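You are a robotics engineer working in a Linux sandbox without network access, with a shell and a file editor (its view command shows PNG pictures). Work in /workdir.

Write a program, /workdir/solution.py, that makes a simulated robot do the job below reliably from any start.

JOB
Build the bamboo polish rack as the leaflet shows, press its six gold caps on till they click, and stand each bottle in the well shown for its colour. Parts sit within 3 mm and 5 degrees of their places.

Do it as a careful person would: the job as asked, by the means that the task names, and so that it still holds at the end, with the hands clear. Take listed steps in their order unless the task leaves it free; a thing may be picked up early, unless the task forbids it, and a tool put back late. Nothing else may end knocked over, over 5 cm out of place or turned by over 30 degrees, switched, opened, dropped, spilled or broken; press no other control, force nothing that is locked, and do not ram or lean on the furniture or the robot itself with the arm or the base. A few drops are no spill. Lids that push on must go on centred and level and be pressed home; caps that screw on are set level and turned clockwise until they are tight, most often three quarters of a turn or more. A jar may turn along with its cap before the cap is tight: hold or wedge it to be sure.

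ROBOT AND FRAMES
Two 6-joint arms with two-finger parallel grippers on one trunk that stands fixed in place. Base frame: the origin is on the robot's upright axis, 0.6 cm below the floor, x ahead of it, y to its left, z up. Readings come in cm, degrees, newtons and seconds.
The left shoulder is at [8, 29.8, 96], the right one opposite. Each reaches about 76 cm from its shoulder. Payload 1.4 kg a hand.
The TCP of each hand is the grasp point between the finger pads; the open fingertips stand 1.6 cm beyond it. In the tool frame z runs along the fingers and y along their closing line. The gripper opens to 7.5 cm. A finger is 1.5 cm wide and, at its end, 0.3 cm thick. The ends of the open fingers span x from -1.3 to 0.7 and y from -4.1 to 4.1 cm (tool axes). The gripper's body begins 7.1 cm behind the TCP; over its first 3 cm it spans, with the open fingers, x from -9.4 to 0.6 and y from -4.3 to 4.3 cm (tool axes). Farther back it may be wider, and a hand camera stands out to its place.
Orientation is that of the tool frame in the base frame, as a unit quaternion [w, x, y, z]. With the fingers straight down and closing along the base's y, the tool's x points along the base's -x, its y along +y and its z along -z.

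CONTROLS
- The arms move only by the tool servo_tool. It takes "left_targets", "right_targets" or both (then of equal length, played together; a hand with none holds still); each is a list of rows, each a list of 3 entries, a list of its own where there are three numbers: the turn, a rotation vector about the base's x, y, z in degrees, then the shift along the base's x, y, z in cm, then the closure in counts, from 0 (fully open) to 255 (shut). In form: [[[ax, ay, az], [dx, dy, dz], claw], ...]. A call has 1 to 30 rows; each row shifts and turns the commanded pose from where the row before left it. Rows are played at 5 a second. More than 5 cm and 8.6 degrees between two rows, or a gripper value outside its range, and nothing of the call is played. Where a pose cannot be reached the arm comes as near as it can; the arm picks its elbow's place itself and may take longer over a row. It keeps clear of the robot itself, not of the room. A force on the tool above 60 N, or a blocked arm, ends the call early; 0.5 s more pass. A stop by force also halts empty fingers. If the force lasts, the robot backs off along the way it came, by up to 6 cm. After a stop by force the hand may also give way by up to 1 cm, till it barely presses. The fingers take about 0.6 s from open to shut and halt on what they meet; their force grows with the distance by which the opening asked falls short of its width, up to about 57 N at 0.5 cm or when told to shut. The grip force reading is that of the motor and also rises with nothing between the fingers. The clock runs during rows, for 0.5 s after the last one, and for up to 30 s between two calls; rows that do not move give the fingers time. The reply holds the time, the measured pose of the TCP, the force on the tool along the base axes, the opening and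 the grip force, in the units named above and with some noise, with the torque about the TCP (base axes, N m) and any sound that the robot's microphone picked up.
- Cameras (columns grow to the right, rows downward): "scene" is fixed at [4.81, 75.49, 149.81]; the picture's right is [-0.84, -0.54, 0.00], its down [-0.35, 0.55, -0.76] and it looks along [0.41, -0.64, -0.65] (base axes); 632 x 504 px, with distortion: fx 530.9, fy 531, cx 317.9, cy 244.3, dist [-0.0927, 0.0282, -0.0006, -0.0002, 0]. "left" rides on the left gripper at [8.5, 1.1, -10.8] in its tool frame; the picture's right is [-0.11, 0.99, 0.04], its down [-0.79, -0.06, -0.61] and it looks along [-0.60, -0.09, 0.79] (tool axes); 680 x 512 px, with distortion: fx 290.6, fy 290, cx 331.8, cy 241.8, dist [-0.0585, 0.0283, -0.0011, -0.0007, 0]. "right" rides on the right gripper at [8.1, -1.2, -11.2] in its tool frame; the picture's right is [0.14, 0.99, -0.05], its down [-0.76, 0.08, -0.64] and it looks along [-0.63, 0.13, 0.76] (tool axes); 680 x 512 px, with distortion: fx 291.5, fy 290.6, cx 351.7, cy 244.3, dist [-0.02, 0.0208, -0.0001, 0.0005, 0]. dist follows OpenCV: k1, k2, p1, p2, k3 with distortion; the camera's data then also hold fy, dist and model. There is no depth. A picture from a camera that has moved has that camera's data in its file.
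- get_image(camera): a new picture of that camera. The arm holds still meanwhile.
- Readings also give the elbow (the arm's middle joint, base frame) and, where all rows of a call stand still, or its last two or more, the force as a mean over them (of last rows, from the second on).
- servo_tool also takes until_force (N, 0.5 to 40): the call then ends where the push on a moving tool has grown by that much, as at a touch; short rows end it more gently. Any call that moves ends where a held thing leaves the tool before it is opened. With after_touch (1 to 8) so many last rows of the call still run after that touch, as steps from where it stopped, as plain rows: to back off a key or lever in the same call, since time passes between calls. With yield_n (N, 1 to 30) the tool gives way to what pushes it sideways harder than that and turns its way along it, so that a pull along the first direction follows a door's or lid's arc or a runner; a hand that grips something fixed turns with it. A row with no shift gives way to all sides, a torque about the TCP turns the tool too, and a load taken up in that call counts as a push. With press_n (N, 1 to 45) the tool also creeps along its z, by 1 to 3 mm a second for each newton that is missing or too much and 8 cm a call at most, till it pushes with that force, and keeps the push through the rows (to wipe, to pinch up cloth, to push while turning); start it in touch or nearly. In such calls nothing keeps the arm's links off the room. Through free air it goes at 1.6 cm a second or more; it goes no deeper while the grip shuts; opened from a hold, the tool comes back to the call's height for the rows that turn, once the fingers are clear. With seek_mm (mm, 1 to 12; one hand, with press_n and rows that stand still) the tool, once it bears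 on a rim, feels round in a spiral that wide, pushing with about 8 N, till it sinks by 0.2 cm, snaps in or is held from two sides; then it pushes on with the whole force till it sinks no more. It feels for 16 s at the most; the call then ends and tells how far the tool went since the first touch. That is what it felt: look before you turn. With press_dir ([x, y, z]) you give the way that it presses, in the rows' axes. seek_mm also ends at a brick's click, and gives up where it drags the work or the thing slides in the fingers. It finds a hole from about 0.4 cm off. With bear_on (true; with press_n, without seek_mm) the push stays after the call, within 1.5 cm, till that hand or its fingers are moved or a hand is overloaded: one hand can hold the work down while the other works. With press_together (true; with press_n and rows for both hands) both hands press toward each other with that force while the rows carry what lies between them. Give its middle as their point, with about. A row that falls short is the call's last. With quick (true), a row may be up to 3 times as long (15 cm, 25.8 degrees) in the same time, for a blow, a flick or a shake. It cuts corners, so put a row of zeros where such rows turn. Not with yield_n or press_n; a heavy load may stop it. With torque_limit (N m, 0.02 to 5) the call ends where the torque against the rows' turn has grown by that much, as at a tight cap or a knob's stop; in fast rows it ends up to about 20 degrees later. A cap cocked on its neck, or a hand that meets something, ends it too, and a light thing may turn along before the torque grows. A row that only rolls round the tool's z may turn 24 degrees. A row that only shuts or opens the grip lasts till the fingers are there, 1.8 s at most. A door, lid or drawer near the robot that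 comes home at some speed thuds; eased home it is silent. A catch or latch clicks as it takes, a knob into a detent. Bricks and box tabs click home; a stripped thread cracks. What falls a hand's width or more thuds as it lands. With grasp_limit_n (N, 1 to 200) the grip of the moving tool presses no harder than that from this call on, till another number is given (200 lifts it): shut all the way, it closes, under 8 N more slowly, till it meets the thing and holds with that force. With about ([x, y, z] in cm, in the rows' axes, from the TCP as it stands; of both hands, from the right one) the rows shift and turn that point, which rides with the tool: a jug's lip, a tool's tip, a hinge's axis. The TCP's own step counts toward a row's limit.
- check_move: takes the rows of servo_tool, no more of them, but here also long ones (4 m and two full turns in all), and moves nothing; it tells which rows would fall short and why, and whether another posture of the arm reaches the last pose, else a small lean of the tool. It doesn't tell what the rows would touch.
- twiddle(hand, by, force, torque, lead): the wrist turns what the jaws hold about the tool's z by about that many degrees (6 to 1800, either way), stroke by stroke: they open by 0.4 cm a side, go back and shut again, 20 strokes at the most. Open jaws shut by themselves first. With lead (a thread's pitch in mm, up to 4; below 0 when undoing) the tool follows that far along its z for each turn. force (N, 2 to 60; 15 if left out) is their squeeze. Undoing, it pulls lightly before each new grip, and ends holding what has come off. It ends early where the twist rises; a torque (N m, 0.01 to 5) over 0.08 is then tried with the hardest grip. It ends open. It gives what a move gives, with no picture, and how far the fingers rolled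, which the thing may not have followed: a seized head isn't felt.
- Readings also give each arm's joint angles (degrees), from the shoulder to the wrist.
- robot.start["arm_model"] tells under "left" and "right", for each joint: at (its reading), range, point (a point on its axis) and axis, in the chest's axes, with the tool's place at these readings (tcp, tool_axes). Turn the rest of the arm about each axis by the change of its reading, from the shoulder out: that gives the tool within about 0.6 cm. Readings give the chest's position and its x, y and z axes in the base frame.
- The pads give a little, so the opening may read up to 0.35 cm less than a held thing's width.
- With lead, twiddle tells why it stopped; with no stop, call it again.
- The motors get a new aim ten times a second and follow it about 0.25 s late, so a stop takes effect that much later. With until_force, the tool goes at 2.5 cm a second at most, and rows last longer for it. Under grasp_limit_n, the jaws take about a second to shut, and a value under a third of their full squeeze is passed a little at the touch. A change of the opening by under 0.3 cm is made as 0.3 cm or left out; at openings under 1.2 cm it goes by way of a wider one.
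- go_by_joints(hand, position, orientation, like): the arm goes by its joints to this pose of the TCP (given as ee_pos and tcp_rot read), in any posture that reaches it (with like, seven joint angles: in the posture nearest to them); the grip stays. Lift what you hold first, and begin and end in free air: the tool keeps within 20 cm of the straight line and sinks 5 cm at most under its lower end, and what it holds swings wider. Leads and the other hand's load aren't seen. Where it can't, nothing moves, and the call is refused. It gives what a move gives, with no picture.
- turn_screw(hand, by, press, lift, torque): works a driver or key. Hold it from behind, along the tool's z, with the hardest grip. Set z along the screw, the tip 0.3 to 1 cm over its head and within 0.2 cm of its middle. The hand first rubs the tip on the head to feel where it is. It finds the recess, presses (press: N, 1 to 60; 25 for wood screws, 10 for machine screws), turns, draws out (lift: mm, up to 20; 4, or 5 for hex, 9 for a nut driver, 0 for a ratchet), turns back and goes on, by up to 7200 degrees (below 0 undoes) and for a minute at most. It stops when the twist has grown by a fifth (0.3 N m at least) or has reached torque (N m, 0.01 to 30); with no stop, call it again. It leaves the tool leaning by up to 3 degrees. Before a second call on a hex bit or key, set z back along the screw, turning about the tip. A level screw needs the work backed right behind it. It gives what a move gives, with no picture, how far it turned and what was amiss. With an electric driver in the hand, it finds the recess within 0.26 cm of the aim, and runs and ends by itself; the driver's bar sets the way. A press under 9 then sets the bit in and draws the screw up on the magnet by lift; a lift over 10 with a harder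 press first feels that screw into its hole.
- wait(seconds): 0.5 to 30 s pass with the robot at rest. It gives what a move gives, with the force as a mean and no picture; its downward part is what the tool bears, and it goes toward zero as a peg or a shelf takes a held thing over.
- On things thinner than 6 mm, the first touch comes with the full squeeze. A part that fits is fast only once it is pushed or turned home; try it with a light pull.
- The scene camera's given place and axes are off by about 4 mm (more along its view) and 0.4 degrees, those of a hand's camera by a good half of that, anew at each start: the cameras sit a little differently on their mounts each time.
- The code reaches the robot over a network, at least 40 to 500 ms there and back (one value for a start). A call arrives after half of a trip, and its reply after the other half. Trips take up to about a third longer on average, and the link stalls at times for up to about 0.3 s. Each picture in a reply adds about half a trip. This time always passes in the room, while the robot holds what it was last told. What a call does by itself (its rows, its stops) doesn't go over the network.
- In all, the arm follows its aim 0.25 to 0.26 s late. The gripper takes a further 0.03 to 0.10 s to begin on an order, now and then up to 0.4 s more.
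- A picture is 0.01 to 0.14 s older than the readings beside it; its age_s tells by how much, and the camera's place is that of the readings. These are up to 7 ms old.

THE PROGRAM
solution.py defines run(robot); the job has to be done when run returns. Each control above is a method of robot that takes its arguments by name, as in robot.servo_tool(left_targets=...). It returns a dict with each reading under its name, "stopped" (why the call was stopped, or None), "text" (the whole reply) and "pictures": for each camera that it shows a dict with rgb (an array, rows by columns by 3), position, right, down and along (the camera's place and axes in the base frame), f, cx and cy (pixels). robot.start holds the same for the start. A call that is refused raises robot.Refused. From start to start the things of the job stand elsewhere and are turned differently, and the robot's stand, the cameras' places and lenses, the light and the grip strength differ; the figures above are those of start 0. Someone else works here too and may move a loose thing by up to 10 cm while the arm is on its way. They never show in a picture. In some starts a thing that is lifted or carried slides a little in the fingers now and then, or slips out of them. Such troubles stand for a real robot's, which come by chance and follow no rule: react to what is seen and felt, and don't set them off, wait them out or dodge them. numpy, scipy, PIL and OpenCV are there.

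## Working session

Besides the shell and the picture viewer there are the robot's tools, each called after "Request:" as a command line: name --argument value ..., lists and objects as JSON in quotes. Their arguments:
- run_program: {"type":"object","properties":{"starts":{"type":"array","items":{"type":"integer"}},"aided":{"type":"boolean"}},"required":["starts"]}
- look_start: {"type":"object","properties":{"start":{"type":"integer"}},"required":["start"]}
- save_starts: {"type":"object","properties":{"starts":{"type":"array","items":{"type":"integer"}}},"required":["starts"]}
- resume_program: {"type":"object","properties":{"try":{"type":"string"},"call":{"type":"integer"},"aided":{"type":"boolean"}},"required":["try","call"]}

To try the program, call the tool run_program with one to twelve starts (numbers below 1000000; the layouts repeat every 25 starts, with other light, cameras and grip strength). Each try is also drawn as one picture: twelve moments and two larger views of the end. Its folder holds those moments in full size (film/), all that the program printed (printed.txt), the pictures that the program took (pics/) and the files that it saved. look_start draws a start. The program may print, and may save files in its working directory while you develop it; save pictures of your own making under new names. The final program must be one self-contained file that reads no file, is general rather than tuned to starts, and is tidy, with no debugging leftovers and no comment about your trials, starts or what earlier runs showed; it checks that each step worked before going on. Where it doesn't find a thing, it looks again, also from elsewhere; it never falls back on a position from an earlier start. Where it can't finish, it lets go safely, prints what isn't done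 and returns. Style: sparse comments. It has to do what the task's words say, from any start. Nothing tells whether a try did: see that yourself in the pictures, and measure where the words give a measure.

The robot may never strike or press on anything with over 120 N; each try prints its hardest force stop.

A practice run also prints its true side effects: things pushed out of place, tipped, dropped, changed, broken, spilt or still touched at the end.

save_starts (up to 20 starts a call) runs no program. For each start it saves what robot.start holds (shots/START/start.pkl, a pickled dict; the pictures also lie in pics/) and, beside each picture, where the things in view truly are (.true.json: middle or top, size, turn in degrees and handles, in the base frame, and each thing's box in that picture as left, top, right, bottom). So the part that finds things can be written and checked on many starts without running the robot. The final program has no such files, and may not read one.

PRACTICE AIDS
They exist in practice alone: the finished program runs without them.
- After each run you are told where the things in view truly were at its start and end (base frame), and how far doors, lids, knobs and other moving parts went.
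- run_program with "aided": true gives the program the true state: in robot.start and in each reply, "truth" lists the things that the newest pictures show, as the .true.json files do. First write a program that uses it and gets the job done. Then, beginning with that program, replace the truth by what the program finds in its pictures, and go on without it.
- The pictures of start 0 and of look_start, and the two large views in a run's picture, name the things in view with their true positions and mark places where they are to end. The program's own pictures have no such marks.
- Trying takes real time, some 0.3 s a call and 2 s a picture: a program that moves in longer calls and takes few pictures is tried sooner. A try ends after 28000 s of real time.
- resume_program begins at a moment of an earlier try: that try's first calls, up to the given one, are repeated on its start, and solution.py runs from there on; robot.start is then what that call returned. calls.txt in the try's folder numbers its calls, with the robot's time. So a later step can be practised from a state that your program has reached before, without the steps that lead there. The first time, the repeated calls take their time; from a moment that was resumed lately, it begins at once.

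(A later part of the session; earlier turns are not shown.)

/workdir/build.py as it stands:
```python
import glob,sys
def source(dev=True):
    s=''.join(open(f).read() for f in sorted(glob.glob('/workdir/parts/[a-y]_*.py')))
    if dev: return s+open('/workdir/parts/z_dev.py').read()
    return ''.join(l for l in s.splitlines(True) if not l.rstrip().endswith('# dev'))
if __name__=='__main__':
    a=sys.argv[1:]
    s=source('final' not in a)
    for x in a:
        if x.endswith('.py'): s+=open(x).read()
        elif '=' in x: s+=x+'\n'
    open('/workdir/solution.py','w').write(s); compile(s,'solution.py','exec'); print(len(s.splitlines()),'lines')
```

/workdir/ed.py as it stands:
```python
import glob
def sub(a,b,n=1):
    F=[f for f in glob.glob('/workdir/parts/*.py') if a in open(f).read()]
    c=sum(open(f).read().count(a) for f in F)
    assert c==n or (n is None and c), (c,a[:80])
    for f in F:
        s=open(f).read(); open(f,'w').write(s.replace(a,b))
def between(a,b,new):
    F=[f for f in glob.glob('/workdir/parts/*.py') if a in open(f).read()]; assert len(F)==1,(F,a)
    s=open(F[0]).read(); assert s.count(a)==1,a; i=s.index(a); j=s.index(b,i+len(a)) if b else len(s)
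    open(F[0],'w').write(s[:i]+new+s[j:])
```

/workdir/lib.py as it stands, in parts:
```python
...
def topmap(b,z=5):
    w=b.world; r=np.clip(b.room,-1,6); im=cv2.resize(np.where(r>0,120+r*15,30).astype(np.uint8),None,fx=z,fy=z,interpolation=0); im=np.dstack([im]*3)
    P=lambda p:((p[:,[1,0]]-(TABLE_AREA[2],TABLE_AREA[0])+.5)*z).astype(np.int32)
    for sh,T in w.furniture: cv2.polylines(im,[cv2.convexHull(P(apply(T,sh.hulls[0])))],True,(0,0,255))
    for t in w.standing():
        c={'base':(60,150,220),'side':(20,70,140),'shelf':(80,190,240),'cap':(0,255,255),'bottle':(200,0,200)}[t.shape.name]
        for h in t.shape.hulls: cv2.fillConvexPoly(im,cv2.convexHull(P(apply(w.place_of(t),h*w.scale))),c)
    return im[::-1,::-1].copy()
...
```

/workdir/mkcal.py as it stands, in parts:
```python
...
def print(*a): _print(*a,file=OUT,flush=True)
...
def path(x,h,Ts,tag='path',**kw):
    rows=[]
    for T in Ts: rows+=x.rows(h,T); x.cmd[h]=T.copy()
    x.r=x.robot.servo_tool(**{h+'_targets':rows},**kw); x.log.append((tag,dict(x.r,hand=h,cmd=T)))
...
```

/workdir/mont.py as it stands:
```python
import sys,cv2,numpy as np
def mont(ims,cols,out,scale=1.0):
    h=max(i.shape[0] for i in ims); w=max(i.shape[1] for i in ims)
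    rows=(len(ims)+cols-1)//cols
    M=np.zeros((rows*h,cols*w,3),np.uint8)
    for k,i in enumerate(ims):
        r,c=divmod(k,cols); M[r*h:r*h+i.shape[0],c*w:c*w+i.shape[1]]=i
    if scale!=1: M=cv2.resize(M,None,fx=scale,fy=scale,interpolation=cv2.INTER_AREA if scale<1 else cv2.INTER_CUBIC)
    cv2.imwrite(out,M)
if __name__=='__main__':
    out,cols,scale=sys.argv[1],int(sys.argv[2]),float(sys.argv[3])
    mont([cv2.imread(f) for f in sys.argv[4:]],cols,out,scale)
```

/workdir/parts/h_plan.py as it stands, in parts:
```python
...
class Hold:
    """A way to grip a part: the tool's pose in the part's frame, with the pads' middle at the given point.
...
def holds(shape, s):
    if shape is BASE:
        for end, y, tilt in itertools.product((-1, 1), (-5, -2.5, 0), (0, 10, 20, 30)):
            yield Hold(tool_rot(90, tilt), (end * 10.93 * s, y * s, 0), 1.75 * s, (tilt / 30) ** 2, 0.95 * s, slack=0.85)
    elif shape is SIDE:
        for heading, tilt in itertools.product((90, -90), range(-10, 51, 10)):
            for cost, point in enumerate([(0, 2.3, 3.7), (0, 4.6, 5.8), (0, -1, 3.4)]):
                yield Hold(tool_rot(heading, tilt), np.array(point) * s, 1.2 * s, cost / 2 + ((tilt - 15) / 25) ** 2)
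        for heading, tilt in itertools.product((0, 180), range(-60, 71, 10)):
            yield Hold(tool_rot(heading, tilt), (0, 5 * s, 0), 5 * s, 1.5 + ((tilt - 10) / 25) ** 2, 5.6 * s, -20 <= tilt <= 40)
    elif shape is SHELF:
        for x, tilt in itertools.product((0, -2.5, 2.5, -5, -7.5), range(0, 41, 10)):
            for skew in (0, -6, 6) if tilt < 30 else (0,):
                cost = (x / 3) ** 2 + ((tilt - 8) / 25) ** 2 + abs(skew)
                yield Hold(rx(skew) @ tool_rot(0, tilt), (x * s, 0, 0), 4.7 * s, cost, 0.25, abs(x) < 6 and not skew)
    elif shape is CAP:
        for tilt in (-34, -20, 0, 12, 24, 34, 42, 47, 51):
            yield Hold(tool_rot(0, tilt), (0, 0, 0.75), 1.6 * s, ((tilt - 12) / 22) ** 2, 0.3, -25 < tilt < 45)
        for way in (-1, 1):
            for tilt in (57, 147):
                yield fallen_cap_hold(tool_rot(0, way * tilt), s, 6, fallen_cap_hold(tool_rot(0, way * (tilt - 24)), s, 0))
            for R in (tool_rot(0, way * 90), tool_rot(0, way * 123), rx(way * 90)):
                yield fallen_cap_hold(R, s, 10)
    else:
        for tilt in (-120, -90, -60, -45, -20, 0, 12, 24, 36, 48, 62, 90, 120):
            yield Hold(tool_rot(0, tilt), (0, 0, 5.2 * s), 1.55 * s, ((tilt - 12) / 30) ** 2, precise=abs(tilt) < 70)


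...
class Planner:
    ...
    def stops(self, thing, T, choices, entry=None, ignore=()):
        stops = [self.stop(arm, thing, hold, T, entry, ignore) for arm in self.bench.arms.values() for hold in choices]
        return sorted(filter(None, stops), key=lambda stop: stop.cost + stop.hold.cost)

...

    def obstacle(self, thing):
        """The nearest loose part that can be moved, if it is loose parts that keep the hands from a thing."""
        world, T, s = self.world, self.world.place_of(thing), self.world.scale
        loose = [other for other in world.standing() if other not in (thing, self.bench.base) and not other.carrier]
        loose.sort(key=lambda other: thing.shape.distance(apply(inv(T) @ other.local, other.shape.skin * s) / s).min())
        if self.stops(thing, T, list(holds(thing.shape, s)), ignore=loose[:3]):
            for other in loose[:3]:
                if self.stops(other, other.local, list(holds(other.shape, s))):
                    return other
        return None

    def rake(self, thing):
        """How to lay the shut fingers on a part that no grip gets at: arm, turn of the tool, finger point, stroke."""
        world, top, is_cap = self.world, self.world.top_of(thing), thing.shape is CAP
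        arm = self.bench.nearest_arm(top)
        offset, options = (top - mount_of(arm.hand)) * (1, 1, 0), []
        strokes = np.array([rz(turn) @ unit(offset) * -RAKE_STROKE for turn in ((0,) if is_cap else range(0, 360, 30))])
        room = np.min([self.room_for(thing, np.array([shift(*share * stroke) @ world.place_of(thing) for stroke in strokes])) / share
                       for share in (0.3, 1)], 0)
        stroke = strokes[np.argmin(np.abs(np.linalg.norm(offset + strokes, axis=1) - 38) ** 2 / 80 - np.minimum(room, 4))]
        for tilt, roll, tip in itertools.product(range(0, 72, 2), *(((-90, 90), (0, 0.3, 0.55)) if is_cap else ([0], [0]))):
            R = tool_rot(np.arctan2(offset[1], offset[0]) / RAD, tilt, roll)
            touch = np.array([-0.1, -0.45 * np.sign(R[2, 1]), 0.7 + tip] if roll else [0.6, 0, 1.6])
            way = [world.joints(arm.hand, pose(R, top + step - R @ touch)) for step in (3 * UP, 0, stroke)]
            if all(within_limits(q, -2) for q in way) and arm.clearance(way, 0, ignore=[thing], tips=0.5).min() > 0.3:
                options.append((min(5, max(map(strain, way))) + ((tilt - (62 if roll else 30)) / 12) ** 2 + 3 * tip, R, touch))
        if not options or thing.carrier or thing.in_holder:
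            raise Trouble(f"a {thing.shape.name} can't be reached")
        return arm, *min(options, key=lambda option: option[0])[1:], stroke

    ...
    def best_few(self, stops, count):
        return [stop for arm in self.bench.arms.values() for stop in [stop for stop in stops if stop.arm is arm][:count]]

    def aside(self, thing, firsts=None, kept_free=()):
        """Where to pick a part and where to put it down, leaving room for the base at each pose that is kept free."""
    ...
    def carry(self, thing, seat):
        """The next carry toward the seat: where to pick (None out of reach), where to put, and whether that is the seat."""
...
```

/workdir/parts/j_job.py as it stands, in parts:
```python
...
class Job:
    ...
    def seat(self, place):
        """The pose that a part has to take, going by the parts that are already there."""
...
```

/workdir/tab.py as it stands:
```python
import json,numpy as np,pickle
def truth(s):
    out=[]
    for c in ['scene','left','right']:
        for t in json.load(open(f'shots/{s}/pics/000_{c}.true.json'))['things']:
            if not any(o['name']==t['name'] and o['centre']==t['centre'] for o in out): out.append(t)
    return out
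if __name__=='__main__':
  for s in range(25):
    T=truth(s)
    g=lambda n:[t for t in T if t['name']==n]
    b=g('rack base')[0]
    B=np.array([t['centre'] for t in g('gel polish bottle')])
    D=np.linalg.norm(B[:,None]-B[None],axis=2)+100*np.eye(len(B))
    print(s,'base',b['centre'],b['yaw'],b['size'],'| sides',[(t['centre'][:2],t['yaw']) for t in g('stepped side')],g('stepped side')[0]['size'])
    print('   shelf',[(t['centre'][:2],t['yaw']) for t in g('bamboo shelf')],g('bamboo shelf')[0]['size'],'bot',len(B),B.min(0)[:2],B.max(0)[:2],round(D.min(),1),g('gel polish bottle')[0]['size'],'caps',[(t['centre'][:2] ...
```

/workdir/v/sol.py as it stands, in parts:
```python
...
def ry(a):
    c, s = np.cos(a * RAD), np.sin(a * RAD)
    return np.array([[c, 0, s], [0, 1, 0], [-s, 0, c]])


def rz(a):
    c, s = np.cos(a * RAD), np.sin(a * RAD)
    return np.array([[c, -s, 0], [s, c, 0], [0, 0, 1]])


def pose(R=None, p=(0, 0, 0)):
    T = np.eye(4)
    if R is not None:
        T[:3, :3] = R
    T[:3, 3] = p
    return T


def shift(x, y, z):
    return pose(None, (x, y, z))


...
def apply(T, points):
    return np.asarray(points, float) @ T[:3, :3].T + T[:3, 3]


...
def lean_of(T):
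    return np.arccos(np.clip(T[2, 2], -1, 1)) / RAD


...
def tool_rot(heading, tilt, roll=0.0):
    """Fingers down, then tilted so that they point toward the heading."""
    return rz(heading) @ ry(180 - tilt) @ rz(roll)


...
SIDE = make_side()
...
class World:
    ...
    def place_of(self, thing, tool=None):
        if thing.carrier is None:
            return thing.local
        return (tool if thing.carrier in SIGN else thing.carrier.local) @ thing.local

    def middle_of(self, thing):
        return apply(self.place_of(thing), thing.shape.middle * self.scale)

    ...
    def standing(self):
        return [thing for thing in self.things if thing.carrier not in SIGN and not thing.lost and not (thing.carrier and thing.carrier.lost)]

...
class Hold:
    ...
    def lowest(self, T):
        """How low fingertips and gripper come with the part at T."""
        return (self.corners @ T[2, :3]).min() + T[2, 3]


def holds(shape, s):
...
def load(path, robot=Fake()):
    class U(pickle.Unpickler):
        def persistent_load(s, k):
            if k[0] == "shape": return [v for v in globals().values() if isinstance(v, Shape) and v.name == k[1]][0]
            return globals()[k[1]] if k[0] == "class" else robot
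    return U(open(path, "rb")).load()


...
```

```bash
cd /workdir && ls runs/049_start63/state | grep step | tr '\n' ' '; cat > t58.py <<'E'
from lib import *
sol.note=lambda *a:None
ims=[]
for f in ('186','289','395'):
    fn=sorted(glob.glob(f'runs/049_start63/state/*_step.pkl'),key=lambda x:abs(int(os.path.basename(x).split('_')[0])-int(f)))[0]
    job=load(fn)[0]; w=job.world; p=job.planner
    th=w.things[5]; print(fn,w.middle_of(th),lean_of(th.local),th.lost)
    ims.append(topmap(job.bench))
    for hold in holds(SIDE,w.scale):
        T=th.local; bottom=apply(T,SIDE.skin*w.scale)[:,2].min()
        if hold.lowest(T)>bottom-1: print(hold.point,hold.width,lean_of(T@hold.tool),hold.lowest(T))
cv2.imwrite('v/m.png',np.hstack(ims))
E
python3 t58.py
```

```text
000_step.pkl 066_step.pkl 078_step.pkl 094_step.pkl 109_step.pkl 124_step.pkl 131_step.pkl 167_step.pkl 180_step.pkl 289_step.pkl 395_step.pkl 501_step.pkl 607_step.pkl 712_step.pkl 823_step.pkl runs/049_start63/state/180_step.pkl [45.94 30.08 17.37] 0.2069569730696511 True
[0.   2.24 3.6 ] 1.167718689301482 170.06539510164075 15.450096344941297
[0.   4.48 5.64] 1.167718689301482 170.06539510164075 17.496219764755903
[ 0.   -0.97  3.31] 1.167718689301482 170.06539510164075 15.154396469746747
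[0.   2.24 3.6 ] 1.167718689301482 179.79304302693035 15.526643759558338
[0.   4.48 5.64] 1.167718689301482 179.79304302693035 17.572767179372942
[ 0.   -0.97  3.31] 1.167718689301482 179.79304302693035 15.230943884363787
[0.   2.24 3.6 ] 1.167718689301482 169.93081391140092 15.43170391562995
[0.   4.48 5.64] 1.167718689301482 169.93081391140092 17.47782733544456
[ 0.   -0.97  3.31] 1.167718689301482 169.93081391140092 15.136004040435399
[0.   2.24 3.6 ] 1.167718689301482 159.93178142849322 15.35790076318958
[0.   4.48 5.64] 1.167718689301482 159.93178142849322 17.404024183004182
[ 0.   -0.97  3.31] 1.167718689301482 159.93178142849322 15.06220088799503
[0.   2.24 3.6 ] 1.167718689301482 149.93211903416028 15.307476773677926
[0.   4.48 5.64] 1.167718689301482 149.93211903416028 17.353600193492532
[ 0.   -0.97  3.31] 1.167718689301482 149.93211903416028 15.011776898483376
[0.   2.24 3.6 ] 1.167718689301482 139.93229900279874 15.281964054500538
[0.   4.48 5.64] 1.167718689301482 139.93229900279874 17.328087474315144
[ 0.   -0.97  3.31] 1.167718689301482 139.93229900279874 14.986264179305985
[0.   2.24 3.6 ] 1.167718689301482 129.93241659322274 15.282137796719553
[0.   4.48 5.64] 1.167718689301482 129.93241659322274 17.32826121653416
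[ 0.   -0.97  3.31] 1.167718689301482 129.93241659322274 14.986437921525003
[0.   2.24 3.6 ] 1.167718689301482 169.93081391140092 15.449184301791927
[0.   4.48 5.64] 1.167718689301482 169.93081391140092 17.495307721606533
[ 0.   -0.97  3.31] 1.167718689301482 169.93081391140092 15.153484426597377
[0.   2.24 3.6 ] 1.167718689301482 179.79304302693035 15.526761225810294
[0.   4.48 5.64] 1.167718689301482 179.79304302693035 17.5728846456249
[ 0.   -0.97  3.31] 1.167718689301482 179.79304302693035 15.231061350615745
[0.   2.24 3.6 ] 1.167718689301482 170.06539510164075 15.432847322130609
[0.   4.48 5.64] 1.167718689301482 170.06539510164075 17.47897074194522
[ 0.   -0.97  3.31] 1.167718689301482 170.06539510164075 15.137147446936059
[0.   2.24 3.6 ] 1.167718689301482 160.06638194170722 15.358743239339482
[0.   4.48 5.64] 1.167718689301482 160.06638194170722 17.404866659154088
[ 0.   -0.97  3.31] 1.167718689301482 160.06638194170722 15.063043364144932
[0.   2.24 3.6 ] 1.167718689301482 150.0667231188831 15.30799272126557
[0.   4.48 5.64] 1.167718689301482 150.0667231188831 17.354116141080176
[ 0.   -0.97  3.31] 1.167718689301482 150.0667231188831 15.01229284607102
[0.   2.24 3.6 ] 1.167718689301482 140.0669043279496 15.282137796719555
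[0.   4.48 5.64] 1.167718689301482 140.0669043279496 17.32826121653416
[ 0.   -0.97  3.31] 1.167718689301482 140.0669043279496 14.986437921525003
[0.   2.24 3.6 ] 1.167718689301482 130.06702248074757 15.281964054500538
[0.   4.48 5.64] 1.167718689301482 130.06702248074757 17.328087474315144
[ 0.   -0.97  3.31] 1.167718689301482 130.06702248074757 14.986264179305987
[0.   4.87 6.18] 4.865494538756175 119.80426971098065 13.638680307990544
[0.   4.87 6.22] 4.865494538756175 129.8042594139766 15.636973970790706
[0.   4.87 6.23] 4.865494538756175 139.80424556986495 17.70645432768763
[0.   4.87 6.22] 4.865494538756175 149.80422442379287 17.98034221586849
[0.   4.87 6.18] 4.865494538756175 159.80418489151725 17.979892631784832
[0.   4.87 6.13] 4.865494538756175 169.80407256686405 17.979470512854967
[0.   4.87 6.05] 4.865494538756175 179.79304302693035 17.979088684948977
[0.   4.87 6.14] 4.865494538756175 170.19547890108896 17.98245897495941
[0.   4.87 6.22] 4.865494538756175 160.19559787572112 17.982021445901328
[0.   4.87 6.27] 4.865494538756175 150.1956386364822 17.98154669905734
[0.   4.87 6.29] 4.865494538756175 140.19566020917492 17.981049159370066
[0.   4.87 6.29] 4.865494538756175 130.195674246696 17.980543944331142
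[0.   4.87 6.27] 4.865494538756175 120.19568464382262 17.980046404643872
[0.   4.87 6.22] 4.865494538756175 110.19569310586768 17.97957165779988
[0.   4.87 6.18] 4.865494538756175 120.19568464382264 13.712976448259846
[0.   4.87 6.22] 4.865494538756175 130.195674246696 15.71611669538685
[0.   4.87 6.23] 4.865494538756175 140.19566020917492 17.788038924971914
[0.   4.87 6.22] 4.865494538756175 150.1956386364822 17.981250887832722
[0.   4.87 6.18] 4.865494538756175 160.19559787572112 17.98170047191638
[0.   4.87 6.13] 4.865494538756175 170.19547890108896 17.982122590846245
[0.   4.87 6.05] 4.865494538756175 179.79304302693035 17.97874711156865
[0.   4.87 6.14] 4.865494538756175 169.80407256686405 17.979134128741798
[0.   4.87 6.22] 4.865494538756175 159.80418489151722 17.97957165779988
[0.   4.87 6.27] 4.865494538756175 149.8042244237929 17.98004640464387
[0.   4.87 6.29] 4.865494538756175 139.80424556986495 17.980543944331142
[0.   4.87 6.29] 4.865494538756175 129.8042594139766 17.981049159370066
[0.   4.87 6.27] 4.865494538756175 119.80426971098062 17.98154669905734
[0.   4.87 6.22] 4.865494538756175 109.80427811878388 17.982021445901328
runs/049_start63/state/289_step.pkl [44.53 33.2   0.54] 90.38555922501567 False
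[0.   4.87 6.29] 4.865374525454097 139.6144193072277 -0.5596780822655735
[0.   4.87 6.27] 4.865374525454097 149.6144096866782 -0.23539497554928246
[0.   4.87 6.22] 4.865374525454097 159.6143917918352 -0.20115147190752047
[0.   4.87 6.18] 4.865374525454097 149.61440968667813 -0.2853938276284812
[0.   4.87 6.22] 4.865374525454097 139.6144193072277 -0.3103371533228242
[0.   4.87 6.23] 4.865374525454097 129.61442562411963 -0.309424787769751
[0.   4.87 6.22] 4.865374525454097 119.61443033199994 -0.28268445273491316
[0.   4.87 6.18] 4.865374525454097 109.61443418214063 -0.23092863976708133
[0.   4.87 6.13] 4.865374525454097 99.6144375770239 -0.15572992305357813
[0.   4.87 6.05] 4.865374525454097 89.61444077498433 -0.05937317754935656
[0.   4.87 6.14] 4.865374525454097 79.61444398054303 0.05392847595725858
[0.   4.87 6.22] 4.865374525454097 69.61444740020296 0.1820177938929166
[0.   4.87 6.27] 4.865374525454097 59.614451299431614 0.3210028471484648
[0.   4.87 6.29] 4.865374525454097 49.61445609792297 0.4666606452105643
[0.   4.87 6.29] 4.865374525454097 39.61446258985716 0.6145654495914995
[0.   4.87 6.27] 4.865374525454097 29.614472596543646 -0.621430715229771
runs/049_start63/state/395_step.pkl [42.08 30.2   0.54] 90.41187041244474 False
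[0.   4.87 6.3 ] 4.865929124184646 139.58779749761243 -0.5949922120633985
[0.   4.87 6.27] 4.865929124184646 149.5876487935994 -0.2633679170766403
[0.   4.87 6.22] 4.865929124184646 159.58737239213707 -0.22916189547655286
[0.   4.87 6.18] 4.865929124184646 149.5876487935994 -0.31336637996927574
[0.   4.87 6.22] 4.865929124184646 139.58779749761243 -0.33825900273356657
[0.   4.87 6.23] 4.865929124184646 129.58789517734343 -0.3372843769122118
[0.   4.87 6.22] 4.865929124184646 119.58796799706701 -0.3104721160176095
[0.   4.87 6.18] 4.865929124184646 109.58802756259827 -0.25863689702938264
[0.   4.87 6.13] 4.865929124184646 99.58808009451737 -0.1833537068466028
[0.   4.87 6.05] 4.865929124184646 89.58812958755526 -0.08690998710784081
[0.   4.87 6.14] 4.865929124184646 79.58817920622162 0.02639078446890153
[0.   4.87 6.22] 4.865929124184646 69.58823214779615 0.15447910536883785
[0.   4.87 6.27] 4.865929124184646 59.58829252494258 0.2934630767772413
[0.   4.87 6.3 ] 4.865929124184646 49.58836684282098 0.4391197410521511
[0.   4.87 6.3 ] 4.865929124184646 39.5884674166823 0.5870233941554017
[0.   4.87 6.27] 4.865929124184646 29.58862250503529 -0.6567300790896954
```

View /workdir/v/m.png

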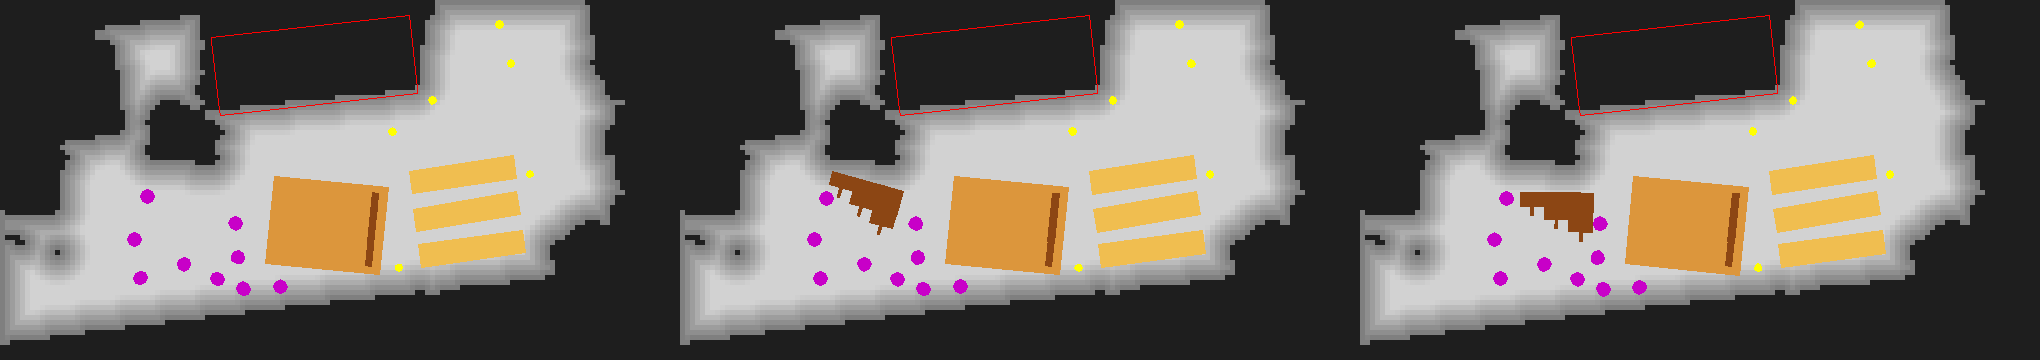

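```bash
cd /workdir && grep -n "^PAD\|^FINGERTIPS" parts/*.py && grep -n -A8 "^def tool_rot" parts/a_math.py && grep -n -B2 -A22 "def travel" parts/f_arm.py && grep -n "clicks" parts/j_job.py
```

```text
parts/b_shapes.py:10:PAD, FINGERTIPS = 1.0, np.array([0.05, 0, 1.6])
210:def tool_rot(heading, tilt, roll=0.0):
211-    """Fingers down, then tilted so that they point toward the heading."""
212-    return rz(heading) @ ry(180 - tilt) @ rz(roll)
213-
214-
215-def read_pose(reply, hand):
216-    w, x, y, z = reply[hand + "_tcp_rot"]
217-    return pose(Rotation.from_quat([x, y, z, w]).as_matrix(), reply[hand + "_ee_pos"])
198-        return np.clip(higher, LOW_LIMIT, HIGH_LIMIT)
199-
200:    def travel(self, goal):
201-        """Goes to a configuration, passing over whatever stands between."""
202-        load = self.held and (self.held.shape, self.held.local)
203-        heights = [self.world.tool(self.hand, q)[2, 3] for q in (self.q, goal)]
204-        ends = self.clearance([self.q, goal], self.width, load)
205-        best = None
206-        for swing, level in itertools.product(("meanwhile", "first", "last"), (0, 11, 15, 19, 23, 27)):
207-            a, b = (self.lifted(q, level - z) if level > z + 0.5 else q for q, z in zip((self.q, goal), heights))
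208-            way = [self.q, a, {"meanwhile": a, "first": np.r_[b[0], a[1:]], "last": np.r_[a[0], b[1:]]}[swing], b, goal]
209-            way = way[:1] + [b for a, b in zip(way, way[1:]) if b is not a]
210-            samples = np.vstack([np.linspace(a, b, 3 + int(np.abs(b - a).max() / 2.5)) for a, b in zip(way, way[1:])])
211-            away = np.array([np.abs(samples - end).max(1) for end in (self.q, goal)])
212-            wanted = np.minimum(2.2, (ends[:, None] - 0.4 + 0.06 * away).min(0))
213-            spare = (self.clearance(samples, self.width, load) - wanted).min()
214-            if best is None or spare > best[0] + 0.3 * (swing != "meanwhile"):
215-                best = spare, way
216-            if spare >= 0:
217-                break
218-        if best[0] < -1.5:
219-            raise Trouble(f"the {self.hand} arm has no free way")
220-        self.glide(best[1][1:], 0.85 if self.held else 1.0)
221-
222-    def park(self):
144:        clicks = arm.clicks
158:        if thing.shape is CAP and arm.clicks > clicks:
254:        """Presses a cap from straight above, ever harder, till it clicks. Pressed off centre, it cocks and needs another try."""
272:            q, clicks = arm.aim, arm.clicks
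278:                    if arm.clicks > clicks or arm.overdrive() > 14.6 or np.linalg.norm(arm.reply[hand + "_force"]) > 49:
280:                note("  press", hand, aside, force, arm.reply[hand + "_force"], arm.overdrive(), arm.clicks > clicks)  # dev
282:            if arm.clicks > clicks:
```

```bash
cd /workdir && cat > e1.py <<'E'
from ed import *
sub('''            way = [self.q, a, {"meanwhile": a, "first": np.r_[b[0], a[1:]], "last": np.r_[a[0], b[1:]]}[swing], b, goal]
            way = way[:1] + [b for a, b in zip(way, way[1:]) if b is not a]
''','''            corners = [self.q, a, {"meanwhile": a, "first": np.r_[b[0], a[1:]], "last": np.r_[a[0], b[1:]]}[swing], b, goal]
            way = [q for q, before in zip(corners, [None] + corners) if q is not before]
''')
sub('''            yield Hold(tool_rot(heading, tilt), (0, 5 * s, 0), 5 * s, 1.5 + ((tilt - 10) / 25) ** 2, 5.6 * s, -20 <= tilt <= 40)
''','''            R, cost = tool_rot(heading, tilt), 1.5 + ((tilt - 10) / 25) ** 2
            yield Hold(R, (0, 5 * s, 0), 5 * s, cost, 5.6 * s, -20 <= tilt <= 40)
            if abs(tilt) >= 40:
                yield Hold(R, (-0.5 * np.sign(R[0, 2]), 5 * s, 0), 5 * s, cost + 4, 5.6 * s, False)
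''')
between('''    def obstacle(self, thing):''','''    def rake(self, thing):
        """How''','''    def obstacle(self, thing):
        """A loose part that can be moved and keeps the hand from the best grip on a thing."""
        T, s = self.world.place_of(thing), self.world.scale
        loose = [other for other in self.world.standing() if other not in (thing, self.bench.base) and not other.carrier]
        for stop in self.best_few(self.stops(thing, T, list(holds(thing.shape, s)), ignore=loose), 1):
            for other in loose:
                in_the_way = not self.stop(stop.arm, thing, stop.hold, T, ignore=set(loose) - {other})
                if in_the_way and self.stops(other, other.local, list(holds(other.shape, s))):
                    return other
        return None

''')
E
python3 e1.py && sed -n '/def obstacle/,/def rake/p' parts/h_plan.py | tail -5 && cat > t58.py <<'E'
from lib import *
sol.note=lambda *a:None
def chain(job,th):
    w=job.world; p=job.planner; out=[]
    for i in range(8):
        try: a,b,final=p.carry(th,job.seat((SIDE,-1)))
        except Trouble as e: out.append(str(e)); break
        if not a:
            o=p.obstacle(th)
            if not o: out.append('RAKE'); break
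            try: a,b=p.aside(o,kept_free=[shift(*w.middle_of(th)[:2],0)])
            except Trouble as e: out.append(str(e)); break
            o.local=b.T; out.append(o.shape.name); continue
        out.append((a.arm.hand[0],round(180-lean_of(a.hold.tool)),round(float(a.cost),1),round(float(b.cost),1)))
        if final: break
        th.local=b.T
    return out
for face in (-90,90):
  for yaw in range(0,360,30):
    job=load('runs/049_start63/state/289_step.pkl')[0]; w=job.world; th=w.things[5]
    m=w.middle_of(th); R=rz(yaw)@ry(face); th.local=pose(R,np.array([42,31,.58])-R@SIDE.middle*w.scale)
    t=time.time(); print(face,yaw,'pegs',R[:2,2].round(1),chain(job,th),round(time.time()-t,1),flush=True)
E
python3 t58.py
```

```text
                if in_the_way and self.stops(other, other.local, list(holds(other.shape, s))):
                    return other
        return None

    def rake(self, thing):
-90 0 pegs [-1.  0.] [('l', 50, 1.7, 1.3), ('l', 10, 0.1, 0.2)] 2.4
-90 30 pegs [-0.9 -0.5] [('l', 60, 0.4, 1.7), ('l', 10, 0.1, 0.2)] 2.4
-90 60 pegs [-0.5 -0.9] ['bottle', 'bottle', 'bottle', ('l', 60, 1.0, 0.9), ('l', 10, 0.3, 0.2)] 6.6
-90 90 pegs [-0. -1.] [('l', 50, 2.6, 1.3), ('l', 10, 0.1, 0.2)] 2.1
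-90 120 pegs [ 0.5 -0.9] ['bottle', 'bottle', ('l', 60, 0.4, 0.9), ('l', 10, 0.3, 0.2)] 5.4
-90 150 pegs [ 0.9 -0.5] ['bottle', ('l', 70, 0.2, 2.2), ('l', 10, 0.2, 0.2)] 3.9
-90 180 pegs [ 1. -0.] ['RAKE'] 0.2
-90 210 pegs [0.9 0.5] ['RAKE'] 0.2
-90 240 pegs [0.5 0.9] ['bottle', ('l', 70, 0.4, 0.7), ('l', 10, 0.4, 0.2)] 3.2
-90 270 pegs [0. 1.] [('l', 50, 1.4, 1.6), ('l', 10, 0.1, 0.2)] 2.1
-90 300 pegs [-0.5  0.9] ['bottle', 'bottle', ('l', 50, 1.3, 0.2), ('l', 10, 0.5, 0.2)] 4.4
-90 330 pegs [-0.9  0.5] ['bottle', 'bottle', ('l', 40, 1.6, 1.0), ('l', 10, 0.1, 0.2)] 4.2
90 0 pegs [1. 0.] ['RAKE'] 0.2
90 30 pegs [0.9 0.5] ['bottle', ('l', 70, 0.3, 0.9), ('l', 10, 0.4, 0.2)] 3.0
90 60 pegs [0.5 0.9] ['bottle', 'bottle', ('l', 60, 0.4, 0.6), ('l', 10, 0.5, 0.2)] 4.1
90 90 pegs [0. 1.] ['bottle', 'bottle', ('l', 50, 2.5, 0.2), ('l', 10, 0.5, 0.2)] 4.4
90 120 pegs [-0.5  0.9] ['bottle', 'bottle', ('l', 70, 1.0, 0.7), ('l', 10, 0.5, 0.2)] 4.1
90 150 pegs [-0.9  0.5] [('l', 50, 0.8, 1.6), ('l', 10, 0.2, 0.2)] 2.2
90 180 pegs [-1.  0.] ['bottle', 'bottle', 'bottle', ('l', 40, 1.0, 1.1), ('l', 10, 0.1, 0.2)] 6.4
90 210 pegs [-0.9 -0.5] [('l', 60, 1.2, 2.0), ('l', 10, 0.2, 0.2)] 2.0
90 240 pegs [-0.5 -0.9] [('l', 50, 2.3, 1.8), ('l', 10, 0.3, 0.2)] 2.2
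90 270 pegs [-0. -1.] [('l', 50, 1.7, 1.8), ('l', 10, 0.3, 0.2)] 2.2
90 300 pegs [ 0.5 -0.9] [('l', 70, 0.4, 1.0), ('l', 10, 0.5, 0.2)] 2.3
90 330 pegs [ 0.9 -0.5] ['RAKE'] 0.2
```

```bash
cd /workdir && cat x_drop.py x_job.py parts/z_dev.py; tail -2 runs/049_start63/calls.txt
```

```text
DROP = [('cap', 'bottle'), ('bottle',), ('cap', 'shelf'), ('side', 'bottle')]; DROPP = 0.33; DROPMAX = 4
class Dropper:
    """Practice only: opens the fingers early in a carry and answers as the robot does after a slip."""
    def __init__(s, robot):
        s.robot, s.start, s.Refused = robot, robot.start, robot.Refused
        s.fix = {}; s.cmd = {}; s.seen = []; s.due = None; s.drops = 0
        s.rng = np.random.default_rng(int(abs(robot.start['left_ee_pos'][0] * 100 + robot.start['right_ee_pos'][1] * 1e4 + robot.start['left_force'][0] * 10)))
        s.kinds = DROP[s.rng.integers(len(DROP))]
    def get_image(s, **kw): return s.robot.get_image(**kw)
    def raw(s, h, rows):
        T = s.cmd[h]
        for a, d, c in rows: T = pose(rot(a) @ T[:3, :3], T[:3, 3] + d)
        r = s.robot.servo_tool(**{h + '_targets': rows})
        s.cmd[h] = read_pose(r, h) if r['stopped'] else T
        return r
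    def servo_tool(s, **kw):
        (key, rows), = kw.items(); h = key.split('_')[0]; arm = DEV['job'].bench.arms[h]
        if h in s.fix:
            M, T = s.fix.pop(h), s.cmd[h]
            s.raw(h, [[(rotvec(M[:3, :3] @ T[:3, :3].T) / 2).tolist(), ((M - T)[:3, 3] / 2).tolist(), rows[0][2]]] * 2)
        if not arm.held: s.due = None
        elif arm.held not in s.seen:
            s.seen.append(arm.held)
            if arm.held.shape.name in s.kinds and s.drops < DROPMAX and s.rng.random() < DROPP: s.due = int(s.rng.integers(2, 11))
        if s.due is None: return s.raw(h, rows)
        if s.due >= len(rows):
            s.due -= len(rows); return s.raw(h, rows)
        k, s.due = s.due, None; s.drops += 1
        rows = [[a, d, c if i < k else arm.counts(arm.hold.width + 1.5)] for i, (a, d, c) in enumerate(rows[:k + 2] + [[[0, 0, 0], [0, 0, 0], 0]] * 3)]
        r = s.raw(h, rows + [[[0, 0, 0], [0, 0, 1], rows[-1][2]]] * 4 + [[[0, 0, 0], [0, 0, 0], 255]] * 5)
        s.fix[h] = read_pose(r, h)
        note('TEXT DROP', arm.held.shape.name, r[h + '_ee_pos'])
        return dict(r, stopped='dropped')
STATE = None; STOP = None
def run(robot):
    DEV['stop'] = STOP
    dropper = robot = Dropper(robot) if 'Dropper' in globals() else robot
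    try:
        if STATE:
            robot = Recorder(robot, int(os.path.basename(STATE).split('_')[0])); job = load('/workdir/runs/' + STATE, robot)[0]
        else:
            robot = Recorder(robot); job = Job(robot)
        DEV['job'] = job
        if 'Dropper' in globals(): dropper.cmd = {h: a.command for h, a in job.bench.arms.items()}
        job.build()
    except Trouble: note(traceback.format_exc()); print('GAVE UP'); job.let_go()
    except Exception: note(traceback.format_exc()); print('CRASH')
    print('pending', len(job.pending()), 'silent', len(job.silent))
    keep('end', job)
    note('time', time.time() - DEV['t0'], time.process_time())


# ---------------------------------------------------------------- development only
import os, pickle, time, copy, sys, traceback
np.set_printoptions(precision=2, suppress=True, linewidth=200)
DEV = {"out": None, "n": 0, "t0": time.time(), "draw": True}


def note(*a):
    print(f"[{DEV['n']}]", *[round(float(x), 2) if isinstance(x, (float, np.floating)) else x for x in a], file=DEV["out"], flush=True)


class Recorder:
    def __init__(s, robot, n=0):
        s.robot, s.start, s.Refused = robot, robot.start, robot.Refused
        DEV["out"] = open("out.txt", "w"); DEV["n"] = n; s.log = open("calls.pkl", "wb"); s.put("start", {}, robot.start)
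    def put(s, name, kw, r):
        pickle.dump((DEV["n"], name, kw, dict(r, pictures={c: {k: v for k, v in p.items() if k != "rgb"} for c, p in r["pictures"].items()})), s.log); s.log.flush()
    def __getattr__(s, name):
        def call(**kw):
            DEV["n"] += 1
            r = getattr(s.robot, name)(**kw); s.put(name, kw, r); DEV["truth"] = r.get("truth")
            if name != "get_image":
                extra = [l for l in r["text"].split("\n") if l.strip() and not l.startswith(("left_", "right_", "chest", "clock", "left joints", "right joints", "stops so far"))]
                if extra: note("TEXT", extra)
            return r
        return call


class Pick(pickle.Pickler):
    def persistent_id(s, o):
        if isinstance(o, Shape): return ("shape", o.name)
        if isinstance(o, type) and globals().get(o.__name__) is o: return ("class", o.__name__)
        if type(o).__name__ in ("Recorder", "Replay", "Fake"): return ("robot", 0)
    def reducer_override(s, o):
        if isinstance(o, View): return object.__new__, (View,), dict(o.__dict__, cache={})
        return NotImplemented


class Fake: pass


def load(path, robot=Fake()):
    class U(pickle.Unpickler):
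        def persistent_load(s, k):
            if k[0] == "shape": return [v for v in globals().values() if isinstance(v, Shape) and v.name == k[1]][0]
            return globals()[k[1]] if k[0] == "class" else robot
    return U(open(path, "rb")).load()


def keep(tag, *state):
    if DEV["out"]:
        os.makedirs("state", exist_ok=True)
        with open(f"state/{DEV['n']:03d}_{tag}.pkl", "wb") as f: Pick(f).dump(state)


def overlay(w, view, z=1, mask=False):
    im = view.rgb[..., ::-1].copy()
    if mask: im[cv2.morphologyEx(view.clear.astype(np.uint8), cv2.MORPH_GRADIENT, np.ones((2, 2))) > 0] = (255, 100, 0)
    im = cv2.resize(im, None, fx=z, fy=z, interpolation=cv2.INTER_CUBIC); tool = view.pose @ inv(w.bracket(view.hand))
    th = [t for t in w.things if not t.lost and (t.carrier == view.hand or t.carrier not in SIGN)]
    pl = [(t.shape, w.place_of(t, tool)) for t in th]
    for t, (s, T) in zip(th, pl):
        p, uv, n = w.visible_outline(view, s, T, pl)
        if not len(uv): continue
        d, f = view.find_edges(uv, n, np.full(len(uv), 2.), not t.carrier and s is CAP)
        for u, g in zip(uv, f & (abs(d) < 1.2)): cv2.circle(im, tuple((((u + .5) * z - .5) * 16).round().astype(int)), 10, (0, 255, 0) if g else (0, 0, 255), -1, cv2.LINE_AA, 4)
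    return im


def saw(w, view):
    bad = [f"{t.shape.name}{w.things.index(t)}:{t.fit:.2f}" for t in w.things if t.fit is not None and (t.fit < 0.4 or t.carrier in SIGN)]
    if bad: note("  fit", *bad)
    if DEV["out"] and DEV["draw"]:
        os.makedirs("ov", exist_ok=True); cv2.imwrite(f"ov/{DEV['n']:03d}.jpg", overlay(w, view), [1, 88])


def true_near(arm, name, p):
    near = sorted([t for t in DEV.get("truth") or [] if name in t["name"]], key=lambda t: np.linalg.norm(np.array(t["centre"][:2]) - p[:2]))[:1]
    return [(t["centre"], t["tilt"]) for t in near]
945 1392.9 s servo_tool
946 1395.3 s servo_tool
```

```bash
cd /workdir && python3 build.py x_job.py STOP=2 'STATE="049_start63/state/180_step.pkl"'
```

```text
2544 lines
```

Request:
resume_program --try "049_start63" --call 180 --aided true

```text
start 63: the program ran to its end; ended at 320 s after 35 calls; force stops 0; side effects: none; picture: runs/050_start63/film.png
truly, at the start (base frame, cm): rack base middle [47.2, 4.9, 75.0], turned -79.0 degrees; stepped side middle [54.1, 32.9, 79.5], turned 173.0 degrees; stepped side middle [59.1, 32.3, 79.5], turned 173.0 degrees; bamboo shelf middle [35.7, -25.0, 74.7], turned -82.0 degrees; gel polish bottle middle [28.1, 13.3, 77.6], turned -146.0 degrees; gel polish bottle middle [37.5, 42.4, 77.6], turned -39.0 degrees; gel polish bottle middle [27.6, 20.6, 77.6], turned 162.0 degrees; bamboo shelf middle [43.1, -24.0, 74.7], turned -80.0 degrees; gel polish bottle middle [32.9, 15.5, 77.6], turned -76.0 degrees; gel polish bottle middle [32.6, 32.5, 77.6], turned -115.0 degrees; gel polish bottle middle [46.0, 39.8, 77.6], turned 93.0 degrees; bamboo shelf middle [50.5, -23.2, 74.7], turned -81.0 degrees; gel polish bottle middle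 [29.8, 41.2, 77.6], turned -137.0 degrees; gel polish bottle middle [29.6, 25.8, 77.6], turned -154.0 degrees; gel polish bottle middle [40.7, 22.2, 77.6], turned -74.0 degrees; locking cap middle [59.1, -9.0, 74.9], turned -82.0 degrees
truly, at the end (base frame, cm): rack base middle [40.3, 4.0, 75.0], turned -96.0 degrees; stepped side middle [39.5, -5.1, 79.7], turned -96.0 degrees; stepped side middle [41.2, 13.1, 79.7], turned -96.0 degrees; bamboo shelf middle [35.7, -25.0, 74.7], turned -82.0 degrees; gel polish bottle middle [28.1, 13.3, 77.6], turned -146.0 degrees; gel polish bottle middle [37.5, 42.4, 77.6], turned -39.0 degrees; gel polish bottle middle [27.6, 20.6, 77.6], turned 162.0 degrees; bamboo shelf middle [43.1, -24.0, 74.7], turned -80.0 degrees; gel polish bottle middle [34.0, 21.7, 77.6], turned -66.0 degrees; gel polish bottle middle [32.6, 32.5, 77.6], turned -115.0 degrees; gel polish bottle middle [45.6, 40.2, 77.6], turned 95.0 degrees; bamboo shelf middle [50.5, -23.2, 74.7], turned -81.0 degrees; gel polish bottle middle [29.8, 41.2, 77.6], turned -137.0 degrees; gel polish bottle middle [29.6, 25.8, 77.6], turned -154.0 degrees; gel polish bottle middle [40.7, 22.2, 77.6], turned -74.0 degrees; locking cap middle [59.1, -9.0, 74.9], turned -82.0 degrees
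pending 26 silent 0
```

```bash
cd /workdir && python3 build.py x_job.py && df -h /workdir | tail -1 && du -sh runs
```

```text
2542 lines
/dev/vda        252G   12G   70G  14% /
9.6G	runs
```

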